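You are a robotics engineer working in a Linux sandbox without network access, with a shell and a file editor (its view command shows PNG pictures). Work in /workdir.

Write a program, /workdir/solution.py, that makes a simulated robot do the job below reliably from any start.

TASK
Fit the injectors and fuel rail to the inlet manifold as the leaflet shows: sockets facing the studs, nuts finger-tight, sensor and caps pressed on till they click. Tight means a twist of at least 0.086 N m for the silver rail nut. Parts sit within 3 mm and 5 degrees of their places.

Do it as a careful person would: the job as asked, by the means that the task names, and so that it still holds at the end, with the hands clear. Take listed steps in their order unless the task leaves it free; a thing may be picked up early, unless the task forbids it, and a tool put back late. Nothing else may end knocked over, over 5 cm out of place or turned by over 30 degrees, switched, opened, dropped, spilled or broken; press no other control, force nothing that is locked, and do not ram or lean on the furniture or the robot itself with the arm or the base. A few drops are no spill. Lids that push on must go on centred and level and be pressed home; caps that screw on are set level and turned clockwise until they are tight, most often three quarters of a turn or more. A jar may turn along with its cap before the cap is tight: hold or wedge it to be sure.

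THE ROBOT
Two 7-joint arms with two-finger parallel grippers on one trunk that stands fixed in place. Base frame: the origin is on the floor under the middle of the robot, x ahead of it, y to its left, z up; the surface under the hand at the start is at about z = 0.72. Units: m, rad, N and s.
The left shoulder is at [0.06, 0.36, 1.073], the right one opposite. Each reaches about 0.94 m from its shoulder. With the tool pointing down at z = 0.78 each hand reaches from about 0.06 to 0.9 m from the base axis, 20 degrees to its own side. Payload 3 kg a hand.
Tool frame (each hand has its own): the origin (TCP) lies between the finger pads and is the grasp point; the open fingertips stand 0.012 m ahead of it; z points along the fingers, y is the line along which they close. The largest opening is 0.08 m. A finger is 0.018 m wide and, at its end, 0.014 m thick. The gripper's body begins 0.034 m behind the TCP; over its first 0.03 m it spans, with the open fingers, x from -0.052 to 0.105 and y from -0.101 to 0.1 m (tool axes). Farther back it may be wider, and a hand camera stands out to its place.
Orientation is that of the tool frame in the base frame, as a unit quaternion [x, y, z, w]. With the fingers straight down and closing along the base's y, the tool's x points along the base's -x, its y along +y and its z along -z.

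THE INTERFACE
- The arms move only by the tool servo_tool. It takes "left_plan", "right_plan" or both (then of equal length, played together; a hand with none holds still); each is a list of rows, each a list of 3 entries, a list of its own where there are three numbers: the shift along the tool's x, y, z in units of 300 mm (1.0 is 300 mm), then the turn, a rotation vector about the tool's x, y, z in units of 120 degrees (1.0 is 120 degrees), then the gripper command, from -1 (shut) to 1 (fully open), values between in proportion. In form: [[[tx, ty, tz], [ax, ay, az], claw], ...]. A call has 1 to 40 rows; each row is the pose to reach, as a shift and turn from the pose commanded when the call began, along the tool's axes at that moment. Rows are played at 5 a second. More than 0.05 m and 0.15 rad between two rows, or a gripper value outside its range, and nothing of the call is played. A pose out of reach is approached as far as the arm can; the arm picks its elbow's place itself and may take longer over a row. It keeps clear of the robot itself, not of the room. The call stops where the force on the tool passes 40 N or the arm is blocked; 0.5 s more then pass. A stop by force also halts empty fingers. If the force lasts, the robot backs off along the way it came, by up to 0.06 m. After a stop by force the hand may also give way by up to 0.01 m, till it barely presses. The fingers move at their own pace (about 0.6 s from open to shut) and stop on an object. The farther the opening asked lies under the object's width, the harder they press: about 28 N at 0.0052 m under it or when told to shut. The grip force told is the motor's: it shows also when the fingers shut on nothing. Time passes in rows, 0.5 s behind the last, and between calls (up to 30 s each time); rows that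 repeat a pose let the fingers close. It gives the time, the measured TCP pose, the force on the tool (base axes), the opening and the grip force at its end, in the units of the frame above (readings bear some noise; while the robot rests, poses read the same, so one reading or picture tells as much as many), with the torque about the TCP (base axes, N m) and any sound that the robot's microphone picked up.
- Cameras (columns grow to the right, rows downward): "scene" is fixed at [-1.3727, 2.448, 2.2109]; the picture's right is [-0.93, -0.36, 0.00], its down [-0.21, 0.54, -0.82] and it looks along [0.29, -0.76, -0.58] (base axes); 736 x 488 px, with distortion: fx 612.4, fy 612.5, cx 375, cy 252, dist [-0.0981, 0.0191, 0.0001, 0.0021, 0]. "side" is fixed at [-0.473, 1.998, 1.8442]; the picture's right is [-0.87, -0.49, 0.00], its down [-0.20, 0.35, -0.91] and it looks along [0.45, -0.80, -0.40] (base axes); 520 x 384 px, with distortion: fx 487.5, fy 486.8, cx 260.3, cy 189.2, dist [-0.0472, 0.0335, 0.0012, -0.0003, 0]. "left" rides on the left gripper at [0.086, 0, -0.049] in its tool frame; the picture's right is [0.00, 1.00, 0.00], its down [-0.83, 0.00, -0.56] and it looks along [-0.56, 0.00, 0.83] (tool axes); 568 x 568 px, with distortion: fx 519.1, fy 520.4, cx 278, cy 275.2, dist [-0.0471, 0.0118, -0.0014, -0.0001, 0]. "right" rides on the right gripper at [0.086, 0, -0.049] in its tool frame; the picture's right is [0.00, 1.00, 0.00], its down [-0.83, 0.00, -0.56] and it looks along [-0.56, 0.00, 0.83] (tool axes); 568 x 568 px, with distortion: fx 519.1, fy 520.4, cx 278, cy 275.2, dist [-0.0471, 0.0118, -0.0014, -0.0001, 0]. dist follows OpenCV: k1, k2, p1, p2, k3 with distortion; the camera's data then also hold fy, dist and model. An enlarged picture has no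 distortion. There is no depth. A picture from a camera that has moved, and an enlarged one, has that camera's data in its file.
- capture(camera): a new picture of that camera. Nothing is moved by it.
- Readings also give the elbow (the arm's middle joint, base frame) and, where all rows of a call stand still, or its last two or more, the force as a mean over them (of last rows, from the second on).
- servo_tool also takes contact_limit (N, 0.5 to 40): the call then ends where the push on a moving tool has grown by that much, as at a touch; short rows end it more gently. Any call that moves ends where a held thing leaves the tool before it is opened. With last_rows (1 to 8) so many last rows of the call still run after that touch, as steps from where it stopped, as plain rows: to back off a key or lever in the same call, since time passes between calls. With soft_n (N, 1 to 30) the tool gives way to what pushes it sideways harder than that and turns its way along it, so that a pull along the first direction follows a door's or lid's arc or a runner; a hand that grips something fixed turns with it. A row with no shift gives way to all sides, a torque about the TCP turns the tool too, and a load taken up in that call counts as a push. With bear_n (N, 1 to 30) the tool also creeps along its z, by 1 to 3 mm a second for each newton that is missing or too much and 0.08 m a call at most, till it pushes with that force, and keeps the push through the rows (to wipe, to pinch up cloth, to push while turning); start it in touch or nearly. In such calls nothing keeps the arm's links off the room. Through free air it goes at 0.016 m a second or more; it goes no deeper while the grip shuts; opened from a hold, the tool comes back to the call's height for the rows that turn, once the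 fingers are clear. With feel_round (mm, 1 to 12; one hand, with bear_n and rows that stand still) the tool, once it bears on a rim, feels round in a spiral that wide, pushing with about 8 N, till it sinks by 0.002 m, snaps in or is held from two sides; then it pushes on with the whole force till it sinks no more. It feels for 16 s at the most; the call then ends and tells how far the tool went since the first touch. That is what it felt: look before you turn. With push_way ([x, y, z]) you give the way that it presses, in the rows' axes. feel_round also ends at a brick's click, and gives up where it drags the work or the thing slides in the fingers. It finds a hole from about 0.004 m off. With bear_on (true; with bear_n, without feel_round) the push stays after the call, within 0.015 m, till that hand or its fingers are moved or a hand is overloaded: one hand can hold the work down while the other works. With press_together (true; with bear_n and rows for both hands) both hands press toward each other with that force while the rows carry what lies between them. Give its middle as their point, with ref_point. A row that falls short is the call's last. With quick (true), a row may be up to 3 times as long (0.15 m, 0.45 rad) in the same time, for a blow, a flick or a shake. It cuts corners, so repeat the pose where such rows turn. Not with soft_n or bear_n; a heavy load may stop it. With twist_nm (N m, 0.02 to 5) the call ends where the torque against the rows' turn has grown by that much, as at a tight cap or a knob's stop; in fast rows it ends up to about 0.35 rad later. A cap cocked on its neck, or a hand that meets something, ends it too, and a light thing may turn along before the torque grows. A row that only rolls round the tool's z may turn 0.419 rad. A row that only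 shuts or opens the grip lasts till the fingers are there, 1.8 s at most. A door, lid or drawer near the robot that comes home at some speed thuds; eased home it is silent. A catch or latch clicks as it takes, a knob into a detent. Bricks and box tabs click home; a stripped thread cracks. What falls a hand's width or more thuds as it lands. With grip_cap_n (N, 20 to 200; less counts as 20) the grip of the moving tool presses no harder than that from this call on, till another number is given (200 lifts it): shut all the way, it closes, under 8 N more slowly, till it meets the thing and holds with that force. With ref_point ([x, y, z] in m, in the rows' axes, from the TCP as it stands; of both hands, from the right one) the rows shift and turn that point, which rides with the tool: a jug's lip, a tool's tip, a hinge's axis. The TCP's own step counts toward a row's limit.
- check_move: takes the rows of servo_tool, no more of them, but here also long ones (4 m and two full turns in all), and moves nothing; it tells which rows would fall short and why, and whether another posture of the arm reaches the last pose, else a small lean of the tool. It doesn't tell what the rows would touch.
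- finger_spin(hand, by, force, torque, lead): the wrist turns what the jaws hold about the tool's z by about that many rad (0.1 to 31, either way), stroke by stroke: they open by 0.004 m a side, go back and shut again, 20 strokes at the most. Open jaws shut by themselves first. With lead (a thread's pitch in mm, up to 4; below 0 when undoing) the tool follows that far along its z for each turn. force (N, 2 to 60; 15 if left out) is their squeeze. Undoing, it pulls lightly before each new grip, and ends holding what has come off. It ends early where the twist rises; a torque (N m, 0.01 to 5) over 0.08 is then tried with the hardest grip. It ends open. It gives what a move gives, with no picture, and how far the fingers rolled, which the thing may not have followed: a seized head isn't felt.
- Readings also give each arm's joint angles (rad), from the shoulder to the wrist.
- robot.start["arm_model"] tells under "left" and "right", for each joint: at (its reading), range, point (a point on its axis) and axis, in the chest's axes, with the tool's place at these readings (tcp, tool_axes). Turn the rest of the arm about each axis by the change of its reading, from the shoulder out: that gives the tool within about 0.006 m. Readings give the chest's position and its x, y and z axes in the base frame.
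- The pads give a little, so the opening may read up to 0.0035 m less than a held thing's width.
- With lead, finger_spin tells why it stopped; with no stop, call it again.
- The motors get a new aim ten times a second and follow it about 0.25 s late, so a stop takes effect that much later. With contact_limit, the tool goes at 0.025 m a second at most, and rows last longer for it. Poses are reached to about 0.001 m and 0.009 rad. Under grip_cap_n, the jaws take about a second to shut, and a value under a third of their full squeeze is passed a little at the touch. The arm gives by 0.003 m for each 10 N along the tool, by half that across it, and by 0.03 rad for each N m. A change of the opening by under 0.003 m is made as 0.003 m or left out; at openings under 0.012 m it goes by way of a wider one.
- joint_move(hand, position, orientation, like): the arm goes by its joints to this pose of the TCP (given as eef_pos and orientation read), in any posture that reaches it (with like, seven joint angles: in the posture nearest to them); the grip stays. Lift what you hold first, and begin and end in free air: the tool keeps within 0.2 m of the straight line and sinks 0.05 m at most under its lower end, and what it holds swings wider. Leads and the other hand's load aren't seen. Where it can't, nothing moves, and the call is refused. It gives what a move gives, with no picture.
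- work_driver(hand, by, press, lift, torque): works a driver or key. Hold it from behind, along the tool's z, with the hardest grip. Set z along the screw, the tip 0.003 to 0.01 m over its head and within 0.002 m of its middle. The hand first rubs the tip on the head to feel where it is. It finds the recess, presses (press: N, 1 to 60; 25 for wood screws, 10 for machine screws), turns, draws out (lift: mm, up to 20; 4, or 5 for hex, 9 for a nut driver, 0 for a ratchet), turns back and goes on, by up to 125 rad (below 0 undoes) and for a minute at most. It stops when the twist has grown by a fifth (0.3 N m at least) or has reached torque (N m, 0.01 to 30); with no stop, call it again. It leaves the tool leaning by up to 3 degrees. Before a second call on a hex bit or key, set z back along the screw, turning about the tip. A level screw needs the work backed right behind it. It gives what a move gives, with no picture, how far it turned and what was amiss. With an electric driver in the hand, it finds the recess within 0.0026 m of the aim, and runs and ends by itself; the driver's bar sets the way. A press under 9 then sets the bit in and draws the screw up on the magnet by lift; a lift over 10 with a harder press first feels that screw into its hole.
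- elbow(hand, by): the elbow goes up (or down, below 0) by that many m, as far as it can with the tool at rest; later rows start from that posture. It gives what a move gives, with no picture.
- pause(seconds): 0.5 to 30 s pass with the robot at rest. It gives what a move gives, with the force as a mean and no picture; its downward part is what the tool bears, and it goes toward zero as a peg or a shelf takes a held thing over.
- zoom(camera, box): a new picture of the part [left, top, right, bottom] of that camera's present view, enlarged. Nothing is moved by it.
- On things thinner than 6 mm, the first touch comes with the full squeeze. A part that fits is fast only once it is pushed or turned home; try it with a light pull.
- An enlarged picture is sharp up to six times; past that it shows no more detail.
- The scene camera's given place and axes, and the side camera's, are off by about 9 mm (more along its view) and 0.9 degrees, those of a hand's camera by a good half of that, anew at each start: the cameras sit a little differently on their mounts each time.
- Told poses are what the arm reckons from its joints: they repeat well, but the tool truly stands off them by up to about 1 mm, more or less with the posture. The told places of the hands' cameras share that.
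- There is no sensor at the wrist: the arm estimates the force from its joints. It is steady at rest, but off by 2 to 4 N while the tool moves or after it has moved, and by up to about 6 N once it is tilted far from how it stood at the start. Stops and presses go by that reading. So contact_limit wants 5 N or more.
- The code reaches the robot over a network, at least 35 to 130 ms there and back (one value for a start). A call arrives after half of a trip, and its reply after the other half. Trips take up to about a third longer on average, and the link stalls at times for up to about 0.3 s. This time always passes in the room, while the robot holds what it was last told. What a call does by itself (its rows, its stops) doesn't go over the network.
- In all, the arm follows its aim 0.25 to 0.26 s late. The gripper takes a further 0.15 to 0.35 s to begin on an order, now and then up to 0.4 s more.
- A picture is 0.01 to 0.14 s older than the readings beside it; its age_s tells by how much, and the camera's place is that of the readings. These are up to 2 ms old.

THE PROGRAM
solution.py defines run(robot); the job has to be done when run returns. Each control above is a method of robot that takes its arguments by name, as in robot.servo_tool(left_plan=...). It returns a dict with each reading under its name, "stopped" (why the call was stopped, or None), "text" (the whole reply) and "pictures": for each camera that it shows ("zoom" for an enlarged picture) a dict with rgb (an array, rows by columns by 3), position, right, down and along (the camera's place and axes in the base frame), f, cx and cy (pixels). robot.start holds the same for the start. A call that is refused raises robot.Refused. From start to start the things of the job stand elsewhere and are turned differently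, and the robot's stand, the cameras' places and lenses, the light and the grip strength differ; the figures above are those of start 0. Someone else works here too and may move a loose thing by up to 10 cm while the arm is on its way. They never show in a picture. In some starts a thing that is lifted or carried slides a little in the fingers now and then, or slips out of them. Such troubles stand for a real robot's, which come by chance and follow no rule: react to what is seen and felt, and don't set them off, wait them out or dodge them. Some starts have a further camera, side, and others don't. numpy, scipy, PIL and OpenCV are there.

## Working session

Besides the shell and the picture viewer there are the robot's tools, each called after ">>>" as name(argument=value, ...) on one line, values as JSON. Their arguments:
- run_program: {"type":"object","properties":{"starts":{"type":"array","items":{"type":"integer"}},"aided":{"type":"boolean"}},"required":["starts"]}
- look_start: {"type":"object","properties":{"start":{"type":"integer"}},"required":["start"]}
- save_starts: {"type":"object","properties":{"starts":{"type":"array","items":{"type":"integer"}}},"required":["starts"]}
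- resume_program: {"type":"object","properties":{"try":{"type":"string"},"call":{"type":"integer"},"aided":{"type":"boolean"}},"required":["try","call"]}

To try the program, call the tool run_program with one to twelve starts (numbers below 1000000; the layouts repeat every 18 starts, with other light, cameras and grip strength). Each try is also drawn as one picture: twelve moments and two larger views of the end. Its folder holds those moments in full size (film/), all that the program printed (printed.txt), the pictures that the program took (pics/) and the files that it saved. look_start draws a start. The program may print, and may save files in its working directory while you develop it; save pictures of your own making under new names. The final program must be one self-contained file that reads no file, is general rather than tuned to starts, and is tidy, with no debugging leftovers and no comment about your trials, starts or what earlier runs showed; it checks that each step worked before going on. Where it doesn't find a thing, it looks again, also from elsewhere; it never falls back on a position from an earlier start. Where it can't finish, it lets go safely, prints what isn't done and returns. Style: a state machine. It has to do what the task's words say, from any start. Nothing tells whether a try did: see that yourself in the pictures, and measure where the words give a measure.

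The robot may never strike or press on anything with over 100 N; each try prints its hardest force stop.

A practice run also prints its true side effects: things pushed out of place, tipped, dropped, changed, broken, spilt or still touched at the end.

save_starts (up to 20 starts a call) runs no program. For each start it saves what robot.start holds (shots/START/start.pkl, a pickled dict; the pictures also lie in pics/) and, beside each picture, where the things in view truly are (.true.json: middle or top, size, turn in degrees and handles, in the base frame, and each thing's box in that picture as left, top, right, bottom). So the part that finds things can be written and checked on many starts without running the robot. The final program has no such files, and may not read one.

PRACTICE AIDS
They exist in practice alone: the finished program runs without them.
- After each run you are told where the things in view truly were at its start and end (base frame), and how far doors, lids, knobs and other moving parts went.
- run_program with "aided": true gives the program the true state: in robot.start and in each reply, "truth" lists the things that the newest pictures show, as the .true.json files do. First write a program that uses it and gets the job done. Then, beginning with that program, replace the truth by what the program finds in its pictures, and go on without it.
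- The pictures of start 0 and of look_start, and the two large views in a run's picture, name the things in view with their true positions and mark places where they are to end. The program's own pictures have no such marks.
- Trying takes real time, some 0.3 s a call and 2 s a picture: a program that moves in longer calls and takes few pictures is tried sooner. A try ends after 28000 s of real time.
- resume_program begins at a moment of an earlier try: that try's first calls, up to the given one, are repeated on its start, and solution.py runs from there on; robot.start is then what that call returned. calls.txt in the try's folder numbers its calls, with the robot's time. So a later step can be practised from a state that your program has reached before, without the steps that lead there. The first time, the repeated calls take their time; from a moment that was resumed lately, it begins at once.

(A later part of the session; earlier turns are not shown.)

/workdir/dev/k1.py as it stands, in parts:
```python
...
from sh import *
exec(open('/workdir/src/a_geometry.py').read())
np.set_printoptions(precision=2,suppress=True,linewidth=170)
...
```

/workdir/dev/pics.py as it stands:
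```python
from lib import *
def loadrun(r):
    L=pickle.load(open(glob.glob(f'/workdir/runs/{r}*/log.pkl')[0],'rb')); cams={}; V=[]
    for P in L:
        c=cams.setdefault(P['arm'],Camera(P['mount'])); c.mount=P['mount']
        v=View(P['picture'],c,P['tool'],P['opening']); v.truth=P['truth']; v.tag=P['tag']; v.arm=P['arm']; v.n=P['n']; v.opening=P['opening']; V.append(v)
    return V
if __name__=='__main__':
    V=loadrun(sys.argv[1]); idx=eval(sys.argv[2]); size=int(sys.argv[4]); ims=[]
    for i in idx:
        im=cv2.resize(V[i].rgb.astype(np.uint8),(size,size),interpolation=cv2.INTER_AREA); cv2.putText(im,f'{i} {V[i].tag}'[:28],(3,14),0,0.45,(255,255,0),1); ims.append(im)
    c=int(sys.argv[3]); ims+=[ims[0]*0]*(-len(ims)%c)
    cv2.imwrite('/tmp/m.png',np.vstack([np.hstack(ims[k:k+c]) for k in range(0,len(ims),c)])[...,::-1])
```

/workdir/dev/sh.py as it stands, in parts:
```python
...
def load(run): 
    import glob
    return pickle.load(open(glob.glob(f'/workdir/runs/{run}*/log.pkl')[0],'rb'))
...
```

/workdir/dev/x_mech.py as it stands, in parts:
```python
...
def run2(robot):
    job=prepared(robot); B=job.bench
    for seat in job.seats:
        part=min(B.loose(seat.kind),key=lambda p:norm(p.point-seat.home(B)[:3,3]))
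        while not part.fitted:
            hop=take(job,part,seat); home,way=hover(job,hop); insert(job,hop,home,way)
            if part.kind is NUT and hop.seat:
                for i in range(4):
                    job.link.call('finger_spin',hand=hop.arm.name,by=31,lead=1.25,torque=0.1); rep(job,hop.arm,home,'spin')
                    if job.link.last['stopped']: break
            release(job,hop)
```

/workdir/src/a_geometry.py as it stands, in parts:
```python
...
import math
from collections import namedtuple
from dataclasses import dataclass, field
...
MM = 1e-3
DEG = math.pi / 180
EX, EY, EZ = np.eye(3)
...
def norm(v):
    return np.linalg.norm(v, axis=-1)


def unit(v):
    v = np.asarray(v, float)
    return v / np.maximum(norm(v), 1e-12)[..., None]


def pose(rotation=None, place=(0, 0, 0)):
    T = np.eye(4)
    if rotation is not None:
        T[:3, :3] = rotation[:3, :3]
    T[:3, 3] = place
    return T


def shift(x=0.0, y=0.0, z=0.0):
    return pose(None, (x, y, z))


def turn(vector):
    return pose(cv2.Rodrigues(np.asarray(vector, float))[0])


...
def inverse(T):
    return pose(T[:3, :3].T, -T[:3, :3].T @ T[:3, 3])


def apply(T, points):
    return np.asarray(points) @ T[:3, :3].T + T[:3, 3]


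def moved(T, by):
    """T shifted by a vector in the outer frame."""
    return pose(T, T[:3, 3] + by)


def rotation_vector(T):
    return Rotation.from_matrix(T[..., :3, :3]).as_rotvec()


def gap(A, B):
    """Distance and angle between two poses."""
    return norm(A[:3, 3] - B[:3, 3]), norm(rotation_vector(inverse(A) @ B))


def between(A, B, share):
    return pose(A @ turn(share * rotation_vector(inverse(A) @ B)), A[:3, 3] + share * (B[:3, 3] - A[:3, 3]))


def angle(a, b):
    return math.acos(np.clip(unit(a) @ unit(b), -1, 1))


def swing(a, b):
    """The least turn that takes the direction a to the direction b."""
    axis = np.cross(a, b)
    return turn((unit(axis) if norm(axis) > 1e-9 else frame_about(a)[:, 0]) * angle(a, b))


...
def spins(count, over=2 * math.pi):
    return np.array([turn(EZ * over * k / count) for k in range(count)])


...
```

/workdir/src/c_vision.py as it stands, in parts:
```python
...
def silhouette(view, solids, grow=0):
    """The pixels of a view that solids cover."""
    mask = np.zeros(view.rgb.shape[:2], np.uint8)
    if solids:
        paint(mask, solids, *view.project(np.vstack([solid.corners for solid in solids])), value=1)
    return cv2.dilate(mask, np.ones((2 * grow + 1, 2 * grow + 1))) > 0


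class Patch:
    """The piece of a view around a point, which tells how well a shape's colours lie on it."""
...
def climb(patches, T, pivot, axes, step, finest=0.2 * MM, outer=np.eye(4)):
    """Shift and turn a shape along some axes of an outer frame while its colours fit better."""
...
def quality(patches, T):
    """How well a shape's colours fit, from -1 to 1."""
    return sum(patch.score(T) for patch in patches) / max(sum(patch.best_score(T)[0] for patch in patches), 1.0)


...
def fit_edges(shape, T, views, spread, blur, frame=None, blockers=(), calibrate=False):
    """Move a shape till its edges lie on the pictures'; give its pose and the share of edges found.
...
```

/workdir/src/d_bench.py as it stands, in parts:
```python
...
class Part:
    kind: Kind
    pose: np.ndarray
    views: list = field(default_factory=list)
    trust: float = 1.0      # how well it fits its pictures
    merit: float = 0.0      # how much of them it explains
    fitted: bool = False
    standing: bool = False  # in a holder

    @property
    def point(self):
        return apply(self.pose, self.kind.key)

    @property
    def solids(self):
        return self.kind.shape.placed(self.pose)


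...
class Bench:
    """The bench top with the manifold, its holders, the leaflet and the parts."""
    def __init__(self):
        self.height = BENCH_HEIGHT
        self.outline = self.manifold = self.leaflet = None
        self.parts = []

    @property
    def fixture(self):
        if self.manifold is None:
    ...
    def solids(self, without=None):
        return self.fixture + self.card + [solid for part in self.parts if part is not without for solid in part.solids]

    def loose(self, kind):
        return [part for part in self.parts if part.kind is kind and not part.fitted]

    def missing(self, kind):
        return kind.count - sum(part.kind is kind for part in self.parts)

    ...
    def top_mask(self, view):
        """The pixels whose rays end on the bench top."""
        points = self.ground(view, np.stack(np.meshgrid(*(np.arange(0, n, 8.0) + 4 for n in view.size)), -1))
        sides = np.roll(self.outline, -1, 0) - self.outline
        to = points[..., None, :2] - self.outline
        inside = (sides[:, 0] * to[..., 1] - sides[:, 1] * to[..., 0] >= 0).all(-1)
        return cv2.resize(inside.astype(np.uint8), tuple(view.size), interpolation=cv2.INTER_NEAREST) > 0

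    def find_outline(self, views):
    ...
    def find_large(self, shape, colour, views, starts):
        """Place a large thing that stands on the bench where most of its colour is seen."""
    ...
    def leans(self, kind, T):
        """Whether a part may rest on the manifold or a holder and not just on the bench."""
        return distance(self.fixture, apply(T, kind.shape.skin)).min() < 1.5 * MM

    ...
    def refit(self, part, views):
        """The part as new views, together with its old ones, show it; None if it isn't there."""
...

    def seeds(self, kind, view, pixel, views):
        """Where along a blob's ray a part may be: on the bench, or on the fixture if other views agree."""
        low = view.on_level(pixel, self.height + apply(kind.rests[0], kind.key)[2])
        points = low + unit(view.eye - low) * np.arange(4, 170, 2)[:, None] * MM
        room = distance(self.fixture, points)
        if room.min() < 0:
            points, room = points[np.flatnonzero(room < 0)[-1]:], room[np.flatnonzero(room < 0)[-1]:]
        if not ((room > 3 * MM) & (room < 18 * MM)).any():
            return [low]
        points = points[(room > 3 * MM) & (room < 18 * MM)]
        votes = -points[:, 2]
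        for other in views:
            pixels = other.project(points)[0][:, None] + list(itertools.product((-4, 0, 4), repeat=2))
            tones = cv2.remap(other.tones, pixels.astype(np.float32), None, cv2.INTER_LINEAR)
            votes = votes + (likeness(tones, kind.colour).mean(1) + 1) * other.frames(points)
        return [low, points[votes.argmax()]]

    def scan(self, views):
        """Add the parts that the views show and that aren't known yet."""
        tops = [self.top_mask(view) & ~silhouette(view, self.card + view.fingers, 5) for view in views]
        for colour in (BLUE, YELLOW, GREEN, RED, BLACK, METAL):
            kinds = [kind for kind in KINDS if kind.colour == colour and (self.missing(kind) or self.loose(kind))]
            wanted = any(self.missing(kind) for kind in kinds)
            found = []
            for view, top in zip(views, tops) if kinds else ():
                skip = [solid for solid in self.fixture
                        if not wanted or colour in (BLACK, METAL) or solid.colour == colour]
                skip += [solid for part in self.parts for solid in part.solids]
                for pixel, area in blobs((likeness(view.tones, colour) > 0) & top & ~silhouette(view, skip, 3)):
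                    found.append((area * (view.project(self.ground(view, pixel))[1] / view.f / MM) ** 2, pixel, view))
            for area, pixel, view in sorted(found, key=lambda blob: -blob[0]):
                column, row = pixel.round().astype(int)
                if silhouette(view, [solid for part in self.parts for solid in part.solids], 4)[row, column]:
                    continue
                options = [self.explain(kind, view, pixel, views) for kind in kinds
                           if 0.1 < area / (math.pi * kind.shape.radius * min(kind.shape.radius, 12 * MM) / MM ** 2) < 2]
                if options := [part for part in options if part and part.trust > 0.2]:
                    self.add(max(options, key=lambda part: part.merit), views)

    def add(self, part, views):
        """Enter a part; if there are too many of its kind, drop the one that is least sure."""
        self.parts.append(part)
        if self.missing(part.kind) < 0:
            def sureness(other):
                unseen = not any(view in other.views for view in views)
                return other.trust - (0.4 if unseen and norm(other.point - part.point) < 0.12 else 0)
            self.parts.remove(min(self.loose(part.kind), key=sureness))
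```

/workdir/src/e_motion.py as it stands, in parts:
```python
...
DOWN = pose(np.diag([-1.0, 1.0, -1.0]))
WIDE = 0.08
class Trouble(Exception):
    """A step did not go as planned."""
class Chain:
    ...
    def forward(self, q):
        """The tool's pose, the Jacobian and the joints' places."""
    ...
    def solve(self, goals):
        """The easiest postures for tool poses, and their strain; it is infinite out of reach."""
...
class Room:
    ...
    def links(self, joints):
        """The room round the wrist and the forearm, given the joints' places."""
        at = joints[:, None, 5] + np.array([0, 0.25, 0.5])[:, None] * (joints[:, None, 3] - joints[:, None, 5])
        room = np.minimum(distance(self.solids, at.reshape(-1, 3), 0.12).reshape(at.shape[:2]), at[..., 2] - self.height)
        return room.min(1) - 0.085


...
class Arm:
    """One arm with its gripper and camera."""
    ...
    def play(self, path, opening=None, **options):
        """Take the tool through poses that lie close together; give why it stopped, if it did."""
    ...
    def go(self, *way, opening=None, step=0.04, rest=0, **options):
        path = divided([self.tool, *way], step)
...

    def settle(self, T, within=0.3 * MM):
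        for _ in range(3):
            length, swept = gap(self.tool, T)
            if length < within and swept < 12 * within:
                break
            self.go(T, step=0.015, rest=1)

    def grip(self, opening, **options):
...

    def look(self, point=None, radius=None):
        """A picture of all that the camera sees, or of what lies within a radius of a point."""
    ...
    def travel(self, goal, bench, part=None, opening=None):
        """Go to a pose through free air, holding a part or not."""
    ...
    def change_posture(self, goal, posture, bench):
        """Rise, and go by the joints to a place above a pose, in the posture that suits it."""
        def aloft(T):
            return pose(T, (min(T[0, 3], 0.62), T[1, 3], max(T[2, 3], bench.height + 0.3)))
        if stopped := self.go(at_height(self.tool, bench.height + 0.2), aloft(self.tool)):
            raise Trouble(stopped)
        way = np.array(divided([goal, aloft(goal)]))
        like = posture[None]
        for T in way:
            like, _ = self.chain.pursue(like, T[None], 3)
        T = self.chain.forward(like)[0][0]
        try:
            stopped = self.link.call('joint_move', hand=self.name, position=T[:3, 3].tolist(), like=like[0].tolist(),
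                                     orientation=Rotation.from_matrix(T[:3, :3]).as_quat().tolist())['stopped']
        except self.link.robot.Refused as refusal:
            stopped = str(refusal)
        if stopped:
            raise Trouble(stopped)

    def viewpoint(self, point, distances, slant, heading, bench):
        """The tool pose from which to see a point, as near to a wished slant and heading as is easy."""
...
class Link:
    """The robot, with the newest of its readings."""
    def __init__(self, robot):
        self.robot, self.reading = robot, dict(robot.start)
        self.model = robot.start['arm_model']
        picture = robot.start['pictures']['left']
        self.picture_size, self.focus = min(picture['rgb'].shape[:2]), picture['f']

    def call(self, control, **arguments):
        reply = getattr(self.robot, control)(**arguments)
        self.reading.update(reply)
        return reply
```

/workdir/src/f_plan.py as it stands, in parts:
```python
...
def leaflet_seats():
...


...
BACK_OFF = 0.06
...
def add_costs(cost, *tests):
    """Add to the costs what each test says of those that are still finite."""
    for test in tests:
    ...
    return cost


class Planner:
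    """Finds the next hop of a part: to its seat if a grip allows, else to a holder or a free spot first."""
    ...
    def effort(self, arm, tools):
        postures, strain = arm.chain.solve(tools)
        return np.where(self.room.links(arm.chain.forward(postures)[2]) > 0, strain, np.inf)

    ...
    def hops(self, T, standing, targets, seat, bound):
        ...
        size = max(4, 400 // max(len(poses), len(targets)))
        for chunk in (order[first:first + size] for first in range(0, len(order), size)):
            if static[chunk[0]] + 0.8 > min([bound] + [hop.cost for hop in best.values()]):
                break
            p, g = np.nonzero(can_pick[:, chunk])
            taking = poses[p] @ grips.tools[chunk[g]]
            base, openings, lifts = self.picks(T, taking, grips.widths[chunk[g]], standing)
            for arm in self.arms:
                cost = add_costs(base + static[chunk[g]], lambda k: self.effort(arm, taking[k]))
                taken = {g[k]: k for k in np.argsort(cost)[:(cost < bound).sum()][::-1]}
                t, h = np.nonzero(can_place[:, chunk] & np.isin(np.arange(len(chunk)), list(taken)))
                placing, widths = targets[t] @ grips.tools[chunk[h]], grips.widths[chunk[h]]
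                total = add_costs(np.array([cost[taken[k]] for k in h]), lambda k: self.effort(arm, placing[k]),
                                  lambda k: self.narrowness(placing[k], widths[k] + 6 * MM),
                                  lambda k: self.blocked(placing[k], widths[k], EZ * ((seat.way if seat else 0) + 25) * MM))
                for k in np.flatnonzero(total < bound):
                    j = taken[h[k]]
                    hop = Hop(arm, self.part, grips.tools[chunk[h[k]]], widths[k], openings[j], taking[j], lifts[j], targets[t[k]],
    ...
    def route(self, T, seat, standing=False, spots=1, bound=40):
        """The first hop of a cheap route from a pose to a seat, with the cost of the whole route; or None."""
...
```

```bash
cd /workdir
python3 - <<'E'
p='src/e_motion.py'; s=open(p).read()
s=s.replace("""        self.picture_size, self.focus = min(picture['rgb'].shape[:2]), picture['f']
""","""        self.picture_size, self.focus = min(picture['rgb'].shape[:2]), picture['f']
        self.clicks = 0
""")
s=s.replace("""        reply = getattr(self.robot, control)(**arguments)
        self.reading.update(reply)
""","""        try:
            reply = getattr(self.robot, control)(**arguments)
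        except self.robot.Refused as refusal:
            raise Trouble(f'{control} was refused: {refusal}') from None
        self.reading.update(reply)
        self.clicks += any(sound in str(reply.get('heard')) for sound in ('snap', 'click'))
""")
s=s.replace("""        try:
            stopped = self.link.call('joint_move', hand=self.name, position=T[:3, 3].tolist(), like=like[0].tolist(),
                                     orientation=Rotation.from_matrix(T[:3, :3]).as_quat().tolist())['stopped']
        except self.link.robot.Refused as refusal:
            stopped = str(refusal)
        if stopped:
""","""        if stopped := self.link.call('joint_move', hand=self.name, position=T[:3, 3].tolist(), like=like[0].tolist(),
                                     orientation=Rotation.from_matrix(T[:3, :3]).as_quat().tolist())['stopped']:
""")
s=s.replace("""    def settle(self, T, within=0.3 * MM):
        for _ in range(3):
            length, swept = gap(self.tool, T)
            if length < within and swept < 12 * within:
                break
            self.go(T, step=0.015, rest=1)
""","""    def settle(self, T, within=0.4 * MM):
        \"\"\"Take up what a move has left short of a pose.\"\"\"
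        for _ in range(3):
            length, swept = gap(self.tool, T)
            if length < within and swept < 12 * within or length > 0.005:
                break
            self.go(T, rest=1)

    def creep(self, T, limit=8, opening=None):
        \"\"\"Go slowly toward a pose till something is touched; give how much of the way is left.\"\"\"
        self.go(T, step=0.005, opening=opening, contact_limit=limit)
        return gap(self.tool, T)[0]

    def push(self, force, **options):
        \"\"\"Bear straight down.\"\"\"
        self.play([self.tool] * 6, bear_n=force, push_way=(-self.tool[2, :3]).tolist(), **options)
""")
open(p,'w').write(s)
p='src/f_plan.py'; s=open(p).read()
s=s.replace("""        return np.where(self.room.links(arm.chain.forward(postures)[2]) > 0, strain, np.inf)""","""        across = np.maximum(-arm.side * tools[:, 1, 3] - 0.15, 0)
        return np.where(self.room.links(arm.chain.forward(postures)[2]) > 0, strain + 8 * across, np.inf)""")
s=s.replace("""                cost = add_costs(base + static[chunk[g]], lambda k: self.effort(arm, taking[k]))
""","""                turning = norm(rotation_vector(inverse(arm.tool) @ taking))
                cost = add_costs(base + static[chunk[g]] + 0.15 * turning, lambda k: self.effort(arm, taking[k]))
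""")
open(p,'w').write(s)
p='src/d_bench.py'; s=open(p).read()
s=s.replace("        self.parts = []\n\n","        self.parts = []\n        self.refuted = []       # where a closer look has shown no part\n\n")
s=s.replace("if options := [part for part in options if part and part.trust > 0.2]:","if options := [part for part in options if part and part.trust > 0.2 and not self.is_decoy(part)]:")
s=s.replace('''    def add(self, part, views):''','''    def is_decoy(self, part):
        return sum(kind is part.kind and norm(point - part.point) < 0.01 for kind, point in self.refuted) > 1

    def forget(self, part):
        self.parts.remove(part)
        self.refuted.append((part.kind, part.point))

    def add(self, part, views):''')
s=s.replace('''    def seeds(self,''','''    def in_hand(self, part, view):
        """The pose of a held part, which may have slid or swung between the pads."""
        shape, guess, known = part.kind.shape, part.pose, self.solids(part)
        patches = [Patch(view, shape, apply(guess, shape.middle), 15 * MM, known)]
        down = unit(np.cross(view.tool[:3, 1], np.cross(-EZ, view.tool[:3, 1])))
        frame = pose(np.column_stack([np.cross(view.tool[:3, 1], down), view.tool[:3, 1], down]), view.tool[:3, 3])
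        slid = max((climb(patches, moved(guess, by * down), apply(inverse(guess), frame[:3, 3]), (2, 4), 2 * MM, outer=frame)
                    for by in (0, 5 * MM, 10 * MM)), key=lambda found: found[0])[1]
        fits = [fit_edges(shape, T, [view], (1, 0.3, 1.5, 0.5, 4, 0.5), 1.5 * MM, frame, known) for T in (guess, slid)]
        merits = [found + quality(patches, T) - doubt for (T, found), doubt in zip(fits, (0, 0.05))]
        return fits[np.argmax(merits)][0]

    def drift(self, view, shape):
        """By how much a close view shows the fixture off its known place, as the arm's own errors make it."""
        blockers = [solid for part in self.parts for solid in part.solids]
        T, found = fit_edges(shape, self.manifold, [view], (0.8, 0.8, 0.6, 0, 0, 0), 1.2 * MM, blockers=blockers)
        return (T[:3, 3] - self.manifold[:3, 3]) * (found > 0.35)

    def seeds(self,''')
open(p,'w').write(s)
E
cat > src/g_job.py <<'E'
# ---------------------------------------------------------------------------------------------
# The job
# ---------------------------------------------------------------------------------------------

SWEEP = [(0.46, 0.14, 0.42), (0.67, 0.14, 0.3), (0.67, 0.47, 0.3), (0.46, 0.47, 0.42)]     # x, y and pitch
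SECOND_SWEEP = [(0.36, 0.30, 0.3), (0.56, 0.0, 0.1), (0.74, 0.25, 0.45), (0.70, 0.60, 0.45), (0.42, 0.62, 0.2)]
SNAPPING = (RED_CAP, YELLOW_CAP, SENSOR)
PITCH, THREAD = 1.25 * MM, 7.5 * MM         # a nut slides on till it is so far above its seat
TWIST = 0.13                                # N m, half as much again as is asked
HOVER = 15 * MM
PATIENCE = 90                               # states for one seat


class Job:
    """The state machine. Each state is a method that gives the next one, or raises Trouble."""

    def __init__(self, robot):
        self.link = Link(robot)
        self.arms = [Arm(self.link, name) for name in ('left', 'right')]
        self.bench = Bench()
        self.seats = leaflet_seats()
        self.arm = self.arms[0]         # the one at work
        self.views = []
        self.seat = self.hop = None
        self.held = None                # the part in the hand
        self.home = None                # the tool's pose with that part in its place
        self.sought = None              # where a lost part was last
        self.shunned = []               # tool poses that have failed
        self.reviewed = set()
        self.patience = PATIENCE

    def run(self):
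        state = self.survey
        while state is not None:
            self.patience -= 1
            try:
                state = state() if self.patience > 0 else self.give_up()
            except Trouble as trouble:
                print(f'Trouble in {state.__name__}: {trouble}')
                self.patience -= 3
                state = self.recover

    # ----- helpers -----

    def use(self, arm):
        if arm is not self.arm:
            self.park()
            self.arm = arm
        return arm

    def park(self):
        self.arm.travel(pose(DOWN, (0.42, 0.5 * self.arm.side, 1.1)), self.bench)

    def sweep(self, stations):
        """Wide views from above the bench."""
        for arm in self.arms:
            for x, y, pitch in stations:
                tool = pose(DOWN @ turn(pitch * EY), (x, y * arm.side, 1.12))
                if np.isfinite(arm.chain.solve(tool[None])[1][0]):
                    self.use(arm).travel(tool, self.bench, opening=WIDE)
                    yield arm.look()

    def views_of(self, point, arms, directions, distances=(0.3, 0.38, 0.46), radius=None):
        """Views of a point from some slants and headings, each by the first arm that can take it."""
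        for slant, heading in directions:
            for arm in arms:
                if (tool := arm.viewpoint(point, distances, slant * DEG, heading * DEG, self.bench)) is not None:
                    self.use(arm).travel(tool, self.bench, opening=WIDE)
                    yield arm.look(point if radius else None, radius)
                    break

    def nearest_arms(self, point):
        return sorted(self.arms, key=lambda arm: -arm.side * point[1] - 0.1 * (arm is self.arm))

    def planner(self, part, arms=None):
        return Planner(self.bench, arms or self.arms, part, self.shunned)

    def follow_hand(self):
        self.held.pose = self.arm.tool @ inverse(self.hop.grip)

    def is_holding(self):
        return self.arm.opening > max(self.arm.aim + 0.7 * MM, 0.4 * self.hop.width)

    def lose(self, part):
        self.bench.forget(part)
        self.sought, self.held = part.point, None

    def height_left(self):
        return self.arm.tool[2, 3] - self.home[2, 3]

    # ----- finding things -----

    def survey(self):
        """Find the bench top, the manifold and the leaflet."""
        bench = self.bench
        for stations in (SWEEP, SECOND_SWEEP):
            self.views += self.sweep(stations)
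            bench.find_outline(self.views)
            bench.manifold = bench.find_large(MANIFOLD, PLATE, self.views, [0.02])
            if bench.manifold is not None:
                bench.leaflet = bench.find_large(LEAFLET, PAPER, self.views, [0.05, 0.12, 0.2])
                return self.calibrate
        return self.give_up

    def calibrate(self):
        """Measure the manifold's place and the cameras' mounts together, then find the parts."""
        bench, fits = self.bench, []
        for arm in self.arms[::-1]:
            views = list(self.views_of(apply(bench.manifold, (0.01, 0, 0.06)), [arm], ((35, -65), (5, -10), (45, 0), (35, 65))))
            self.views += views
            if views:
                fits.append((*fit_edges(MANIFOLD, bench.manifold, views, (10, 10, 3, 0, 0, 3), 8 * MM, calibrate=True), arm, views))
        if not fits:
            return self.give_up
        best = max(fits, key=lambda fit: fit[1])[0]
        agreeing = [T for T, *_ in fits if gap(T, best)[0] < 2.5 * MM]
        for T, _, arm, views in fits:
            if gap(T, best)[0] >= 2.5 * MM:
                arm.camera.mount = arm.told_mount
                fit_edges(MANIFOLD, best, views, (1, 1, 1, 0, 0, 0.2), 10 * MM, calibrate=True)
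        bench.manifold = between(agreeing[0], agreeing[-1], 0.5)
        bench.height = bench.manifold[2, 3] + 0.5 * MM
        bench.scan(self.views)
        self.views = None
        return self.choose

    def search(self):
        """Look round, first where it was last, till a part for the next seat is found."""
        def around(point, directions):
            return self.views_of(point, self.nearest_arms(point), directions) if point is not None else ()
        middle, views = apply(self.bench.manifold, (0.01, 0, 0.03)), []
        sought, self.sought = self.sought, None
        for view in itertools.chain(around(sought, ((10, 0), (30, 70), (30, -70))), self.sweep(SWEEP),
                                    around(middle, ((0, 0), (25, 100), (25, -100), (15, 180))), self.sweep(SECOND_SWEEP)):
            views = views[-2:] + [view]
            self.bench.scan(views, views[-1:])
            if not self.bench.missing(self.seat.kind) or len(views) > 2 and self.bench.loose(self.seat.kind):
                return self.choose
        raise Trouble(f'no {self.seat.kind.name} is to be seen')

    # ----- moving a part -----

    def choose(self):
        """Take the leaflet's next seat, and plan a hop for one of the parts that fit it."""
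        seat = next((seat for seat in self.seats if seat.part is None), None)
        if seat is not self.seat:
            self.seat, self.shunned, self.patience = seat, [], PATIENCE
        if (seat is None or seat.kind is RAIL) and seat not in self.reviewed:
            return self.review
        if seat is None:
            return self.finish
        parts = self.bench.loose(seat.kind)
        if not parts:
            return self.search
        if self.hop is not None and self.hop.part in parts and not self.shunned:
            parts = [self.hop.part]
        hops = [hop for part in parts if (hop := self.planner(part).route(part.pose, seat, part.standing))]
        if not hops:
            return self.give_up
        self.hop = (max if seat.kind is INJECTOR and not self.shunned else min)(hops, key=lambda hop: hop.cost)
        return self.approach

    def approach(self):
        """Bring the open hand before the part, and look whether it lies as thought."""
        hop, bench = self.hop, self.bench
        arm, part, shape = self.use(hop.arm), hop.part, hop.part.kind.shape
        middle, views = apply(part.pose, shape.middle), []
        if not part.standing and bench.leans(part.kind, part.pose) and not part.inspected:
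            views += self.views_of(middle, [arm], ((30, 60), (30, -60)), (0.2, 0.26, 0.32), shape.radius + 0.025)
        arm.travel(hop.pick @ shift(z=-BACK_OFF), bench, opening=hop.opening)
        seen = bench.refit(part, views + [arm.look(middle, shape.radius + 0.02)])
        if seen is None or seen.trust < 0.12:
            self.lose(part)
            return self.search
        strayed = norm(seen.point - part.point)
        part.pose, part.views, part.inspected = seen.pose, seen.views, True
        hops = self.planner(part, [arm]).hops(part.pose, part.standing, hop.target[None], hop.seat, 40)
        if not hops:
            return self.choose
        self.hop = hops[0]
        length, swept = gap(arm.tool, self.hop.pick @ shift(z=-BACK_OFF))
        return self.pick if length < 0.015 and swept < 0.25 and strayed < 6 * MM else self.approach

    def pick(self):
        hop, arm, part = self.hop, self.arm, self.hop.part
        self.shunned.append(hop.pick)
        near = hop.pick @ shift(z=-0.016)
        arm.go(hop.pick @ shift(z=-0.05), opening=hop.opening)
        if arm.creep(near, 10) > 4 * MM:
            raise Trouble('the hand has met something')
        arm.settle(near)
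        if arm.creep(hop.pick) > 2.5 * MM:
            raise Trouble('the fingers have met something')
        x, _, z = apply(inverse(hop.pick), arm.tool[:3, 3])
        arm.grip(hop.width - 3.5 * MM if part.kind is SEAL else 0)
        if not self.is_holding() or not -3.5 * MM < arm.opening - hop.width < 2.5 * MM:
            arm.grip(hop.opening)
            raise Trouble(f'the grip on the {part.kind.name} is wrong')
        self.hop, self.held = hop._replace(grip=hop.grip @ shift(x, 0, z)), part
        part.standing, part.inspected, part.views = False, False, []
        if arm.creep(moved(arm.tool, hop.lift), 15) > 8 * MM:
            raise Trouble(f'the {part.kind.name} is caught')
        self.shunned.pop()
        return self.carry

    def carry(self):
        """Hold the part over its target, and see there how both really stand."""
        hop, arm, part, bench = self.hop, self.arm, self.held, self.bench
        self.follow_hand()
        if not self.is_holding():
            raise Trouble(f'the {part.kind.name} has slipped out')
        over = moved(hop.target @ hop.grip, ((hop.seat.way * MM if hop.seat else 0) + HOVER) * EZ)
        arm.travel(over, bench, part)
        self.follow_hand()
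        view = arm.look(apply(part.pose, 0.4 * part.kind.shape.middle), max(0.045, part.kind.shape.radius + 0.01))
        self.hop = hop._replace(grip=inverse(bench.in_hand(part, view)) @ view.tool)
        self.follow_hand()
        if not self.is_holding():
            raise Trouble(f'the {part.kind.name} has slipped out')
        drift = bench.drift(view, hop.seat.shape) if hop.seat else np.zeros(3)
        self.home = moved(hop.target @ self.hop.grip, drift)
        length, swept = gap(hop.grip, self.hop.grip)
        if length > 5 * MM or swept > 6 * DEG:
            return self.carry
        return self.insert if hop.seat else self.put_down

    def put_down(self):
        self.arm.creep(moved(self.home, -2 * MM * EZ), 6)
        return self.release

    def insert(self):
        """Lower the part into its seat, feeling for the hole if it lands on the rim."""
        arm, seat = self.arm, self.hop.seat
        above = moved(self.home, (seat.way + 3) * MM * EZ)
        arm.creep(above)
        arm.settle(above)
        clicks, enough = self.link.clicks, THREAD + 1.8 * MM if seat.kind is NUT else 2 * MM
        arm.creep(moved(self.home, -2 * MM * EZ), 6)
        snaps = seat.final and seat.kind in SNAPPING
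        if self.height_left() > enough + 1.5 * MM * snaps:
            arm.push(10, feel_round=4)
            if self.height_left() > enough:
                arm.creep(moved(arm.tool, -(self.height_left() + 2 * MM) * EZ), 8)
        if self.height_left() > enough + 1.5 * MM * snaps or not self.is_holding():
            raise Trouble(f'the {seat.kind.name} does not go in')
        for force in (14, 22, 30) if snaps else ():
            if self.link.clicks == clicks:
                arm.push(force)
        self.held.clicked = self.link.clicks > clicks
        if seat.kind is NUT:
            self.held.pose = moved(self.hop.target, THREAD * EZ)
            self.home = moved(self.home, np.clip(self.height_left() - THREAD, -1.5 * MM, 1.5 * MM) * EZ)
            return self.tighten
        return self.release

    def tighten(self):
        """Run the nut down, keeping the fingers level with it, till it has twice withstood the twist."""
        arm, nut = self.arm, self.hop.part
        self.held, above, firm = None, nut.pose[2, 3] - self.hop.target[2, 3], 0
        for stint in range(8):
            if stint or arm.aim > 0:
                level = pose(swing(arm.tool[:3, 2], self.home[:3, 2]) @ arm.tool, self.home[:3, 3] + max(above, 0) * EZ)
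                arm.creep(level)
                arm.settle(level)
            reply = self.link.call('finger_spin', hand=arm.name, by=15.5, lead=PITCH / MM, torque=TWIST)
            arm.aim = arm.opening
            above -= float(reply.get('fingers rolled', 0)) / (2 * math.pi) * PITCH
            firm = firm + 1 if any(word in (reply['stopped'] or '') for word in ('twist', 'too hard')) else 0
            if firm == 2 or above < -5 * MM:
                break
        nut.clicked = firm == 2
        return self.release

    def release(self):
        hop, arm = self.hop, self.arm
        part = hop.part
        if self.held is not None:
            arm.grip(hop.width + 7 * MM)
        self.held, part.pose, part.standing = None, hop.target, hop.seat is not None
        arm.go(arm.tool @ shift(z=-0.015), step=0.008)
        arm.go(arm.tool @ shift(z=0.015 - BACK_OFF), step=0.025, rest=1)
        return self.check if hop.seat and hop.seat.final else self.choose

    # ----- checking -----

    def check(self):
        """See that the part sits in its seat."""
        seat, part, bench = self.seat, self.hop.part, self.bench
        view = self.arm.look(apply(part.pose, part.kind.shape.middle), max(0.04, part.kind.shape.radius + 0.01))
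        verdict = self.verdict(seat, part, [view])
        if verdict == 'gone':
            return self.search
        if verdict == 'in place' and (part.clicked or part.kind not in (*SNAPPING, NUT)):
            seat.part, part.fitted = part, True
            return self.choose
        print(f'The {part.kind.name} is not home yet')
        if part.kind is NUT and norm((part.pose - self.hop.target)[:2, 3]) < 3 * MM and part.pose[2, 3] < self.hop.target[2, 3] + THREAD + 2 * MM:
            return self.tighten
        return self.choose

    def verdict(self, seat, part, views):
        """Whether views show a part 'in place', 'amiss' or 'gone'; what is known of it follows suit."""
        home = moved(part.pose, self.bench.drift(views[0], MANIFOLD))
        seen = self.bench.near_seat(part, home, views)
        if seen is None:
            self.lose(part)
            return 'gone'
        length = norm(apply(seen, part.kind.key) - apply(home, part.kind.key))
        swept = gap(seen, home)[1] if part.kind.symmetry == 1 else angle(seen[:3, 2], home[:3, 2]) / 2
        if length < 2.2 * MM and swept < 3.5 * DEG:
            return 'in place'
        part.pose, part.views, part.standing = seen, views, True
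        return 'amiss'

    def review(self):
        """Look over what has been fitted, before the rail covers it and again at the end."""
        self.reviewed.add(self.seat)
        return self.choose

    # ----- trouble and the end -----

    def recover(self):
        """Get clear, and take up the job again from what the hand still holds."""
        arm = self.arm
        if self.held is not None:
            self.follow_hand()
            if self.is_holding():
                arm.creep(moved(arm.tool, (0.06 if self.hop.seat else 0.03) * EZ), 15)
                return self.carry
            self.lose(self.held)
            self.sought = arm.tool[:3, 3] * (1, 1, 0) + self.bench.height * EZ
        if arm.tool[2, 3] < self.bench.height + 0.2:
            arm.creep(arm.tool @ shift(z=-0.05), 15)
        if self.views is not None:
            return self.survey
        return self.choose if self.sought is None else self.search

    def finish(self):
        self.park()
        print('The job is done.')

    def give_up(self):
        """Set down what is held, take the hand clear, and say what is left."""
        try:
            if self.held is not None and self.is_holding():
                self.arm.creep(moved(self.arm.tool, -0.3 * EZ), 6)
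                self.arm.grip(self.hop.width + 7 * MM)
            self.arm.creep(self.arm.tool @ shift(z=-0.05), 15)
            self.park()
        except Trouble as trouble:
            print(f'The hand could not be parked: {trouble}')
        left = Counter(seat.kind.name for seat in self.seats if seat.part is None)
        print('Not done:', ', '.join(f'{count} x {name}' for name, count in left.items()) or 'the last look')


def run(robot):
    Job(robot).run()
E
python3 - <<'E'
p='src/a_geometry.py'; s=open(p).read()
s=s.replace("from collections import namedtuple","from collections import Counter, namedtuple"); open(p,'w').write(s)
p='src/f_plan.py'; s=open(p).read()
s=s.replace('''    @property
    def sunk(self):''','''    @property
    def shape(self):
        return MANIFOLD if self.final else RACK if self.kind is INJECTOR else BLOCK

    @property
    def sunk(self):'''); open(p,'w').write(s)
p='src/d_bench.py'; s=open(p).read()
s=s.replace("    standing: bool = False  # in a holder\n","    standing: bool = False  # in a hole or on a peg\n    inspected: bool = False\n    clicked: bool = False\n")
s=s.replace("    def scan(self, views):\n        \"\"\"Add the parts that the views show and that aren't known yet.\"\"\"\n        tops = [self.top_mask(view) & ~silhouette(view, self.card + view.fingers, 5) for view in views]","    def scan(self, views, fresh=None):\n        \"\"\"Add the parts that the views, or the fresh ones among them, show and that aren't known yet.\"\"\"\n        fresh = fresh or views\n        tops = [self.top_mask(view) & ~silhouette(view, self.card + view.fingers, 5) for view in fresh]")
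s=s.replace("for view, top in zip(views, tops) if kinds else ():","for view, top in zip(fresh, tops) if kinds else ():")
s=s.replace('''    def drift(self,''','''    def near_seat(self, part, home, views):
        """The pose of a part that should sit at home, but may stand proud or turned; None if it isn't there."""
        shape, known = part.kind.shape, self.solids(part)
        patches = [Patch(view, shape, apply(home, shape.middle), 15 * MM, known) for view in views]
        proud = max((climb(patches, moved(home, by * EZ), part.kind.key, (2, 3, 4, 5), 2 * MM) for by in (0, 6 * MM, 12 * MM)),
                    key=lambda found: found[0])[1]
        spread = (0.7, 0.7, 2, 2, 2, 30 if part.kind is NUT else 5)
        starts = [home @ spin for spin in spins(3 if part.kind is NUT else 1, math.pi / 3)]
        fits = [fit_edges(shape, T, views, spread, 1.5 * MM, blockers=known) for T in (proud, *starts)]
        merits = [found + quality(patches, T) - 0.1 * (k == 0) for k, (T, found) in enumerate(fits)]
        return fits[np.argmax(merits)][0] if max(merits) > 0.45 else None

    def drift(self,''')
open(p,'w').write(s)
E
cat > dev/t_verify.py <<'E'
from pics import *
# offline check of near_seat on the 'after' pictures of run 013
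V=loadrun('013'); parts,M,L,O,H,cams=pickle.load(open(glob.glob('/workdir/cache/job_*.pk')[0],'rb'))
B=Bench(); B.manifold,B.leaflet,B.outline,B.height=M,L,O,H
for v in V: v.camera.cast=cams[v.arm=='right'][1]
for seat,i in zip(leaflet_seats(),(2,5,8,14,20,26,29,32,35,38,41,44,47,57)):
    home=seat.home(B); p=Part(seat.kind,home); B.parts.append(p); v=V[i]; d=B.drift(v,MANIFOLD); out=[]
    for dz in (0,-3,-8):
        h=moved(home,d+dz*MM*EZ); T=B.near_seat(p,h,[v])
        out.append(None if T is None else f"{(apply(T,seat.kind.key)-apply(h,seat.kind.key))/MM} {rotation_vector(T@inverse(h))/DEG}")
    T,f=fit_edges(seat.kind.shape,moved(home,d),[v],(.7,.7,2,2,2,5),1.5*MM,blockers=B.solids(p))
    pa=[Patch(v,seat.kind.shape,apply(home,seat.kind.shape.middle),15*MM,B.solids(p))]
    print(seat.kind.name[:8],d/MM,'f%.2f q%.2f'%(f,quality(pa,T)),*out,sep=' | ')
E
python3 dev/t_verify.py
```

```text
seal | [-0.26 -1.16 -0.63] | f0.89 q0.77 | [0.37 0.4  0.96] [0.31 0.02 0.04] | [0.38 0.3  3.77] [0.16 0.02 0.08] | [ 0.22 -0.07  8.83] [-10.7    1.72  -8.35]
seal | [-0.03 -0.24  0.56] | f0.88 q0.75 | [-0.3   0.14 -0.39] [0.25 0.04 0.01] | [-0.15  0.14  2.45] [ 0.26 -0.09  0.03] | [-0.33 -0.02  8.74] [ -0.79 -38.86  -3.64]
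seal | [ 0.29 -0.   -0.13] | f0.91 q0.69 | [-0.   -0.36  0.32] [ 0.01  0.19 -0.01] | [ 0.12 -0.33  3.18] [ 0.03  0.1  -0.04] | [-0.09 -0.24  8.68] [ -0.29 -33.05  36.82]
injector | [ 0.02 -0.32  0.7 ] | f0.52 q0.24 | [ 1.17  0.08 -1.89] [ 1.    2.77 -0.5 ] | [ 1.31 -0.07  0.82] [ 0.46  2.99 -0.76] | [ 0.17 -0.12  7.11] [ 0.22  2.58 -0.9 ]
injector | [-0.22 -0.03  0.52] | f0.62 q0.24 | [ 0.95 -0.04 -1.24] [0.21 1.35 1.41] | [ 1.01 -0.06  2.03] [0.03 0.53 1.33] | [1.18 0.07 8.04] [ 0.32 -6.79  1.87]
injector | [-0.1  -0.23  0.51] | f0.61 q0.27 | [ 1.05  0.   -1.12] [0.67 1.33 0.06] | [ 1.08 -0.01  1.84] [0.62 1.37 0.03] | [ 1.29 -0.04  9.2 ] [ 0.22 -8.35  0.08]
spacer | [0.59 0.07 0.09] | f0.73 q0.79 | [ 1.04  0.09 -0.59] [0.18 0.02 0.  ] | [1.14 0.06 2.25] [0.19 0.09 0.02] | [1.01 0.09 7.48] [ 0.11 -0.09  8.52]
spacer | [-0.44 -0.11  0.73] | f0.83 q0.85 | [ 0.76 -0.63 -0.39] [0.14 0.12 0.04] | [ 0.83 -0.63  2.51] [0.15 0.18 0.01] | [ 0.73 -0.63  7.66] [ 0.15  0.03 -5.59]
fuel rai | [-0.08 -0.01  0.04] | f0.73 q0.69 | [ 0.52  0.52 -0.14] [-0.3   0.2   0.06] | [0.52 0.53 2.84] [-0.29  0.21  0.06] | [0.5  0.52 7.83] [-0.29  0.26  0.07]
rail nut | [-0.59 -0.41  0.28] | f0.80 q0.29 | [ 0.53 -0.03  0.63] [-0.14  0.23  3.69] | [ 0.44 -0.03  3.5 ] [-0.18  0.22  3.7 ] | [-0.5  -0.15  7.99] [-1.43 11.5   4.23]
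rail nut | [ 0.02  0.08 -0.15] | f0.74 q0.35 | [-0.19 -0.41  0.64] [ 0.33 -0.31 41.28] | [-0.2  -0.28  3.43] [ 0.37 -0.24 41.28] | [-0.23 -0.29  8.58] [  1.47   0.54 -18.54]
red cap | [0.29 0.29 0.43] | f0.76 q0.88 | [ 0.6   0.53 -0.28] [ 0.06  0.82 -0.04] | [0.71 0.53 2.62] [ 0.05  0.89 -0.04] | [-0.02  0.52  5.51] [ 7.89 15.36 54.52]
yellow c | [-0.62 -0.55  0.14] | f0.73 q0.65 | [0.06 0.09 0.63] [-0.27 -0.69  0.01] | [-0.05  0.16  3.48] [-0.32 -0.77  0.01] | [0.06 0.09 8.64] [-0.44 -0.61 30.18]
air sens | [-1.03 -0.19  0.28] | f0.81 q0.79 | [-0.16  0.14 -0.31] [-0.    0.56  0.23] | [-0.31  0.15  2.59] [0.02 0.52 0.24] | [0.04 0.12 7.82] [-0.37  0.69  0.25]
```

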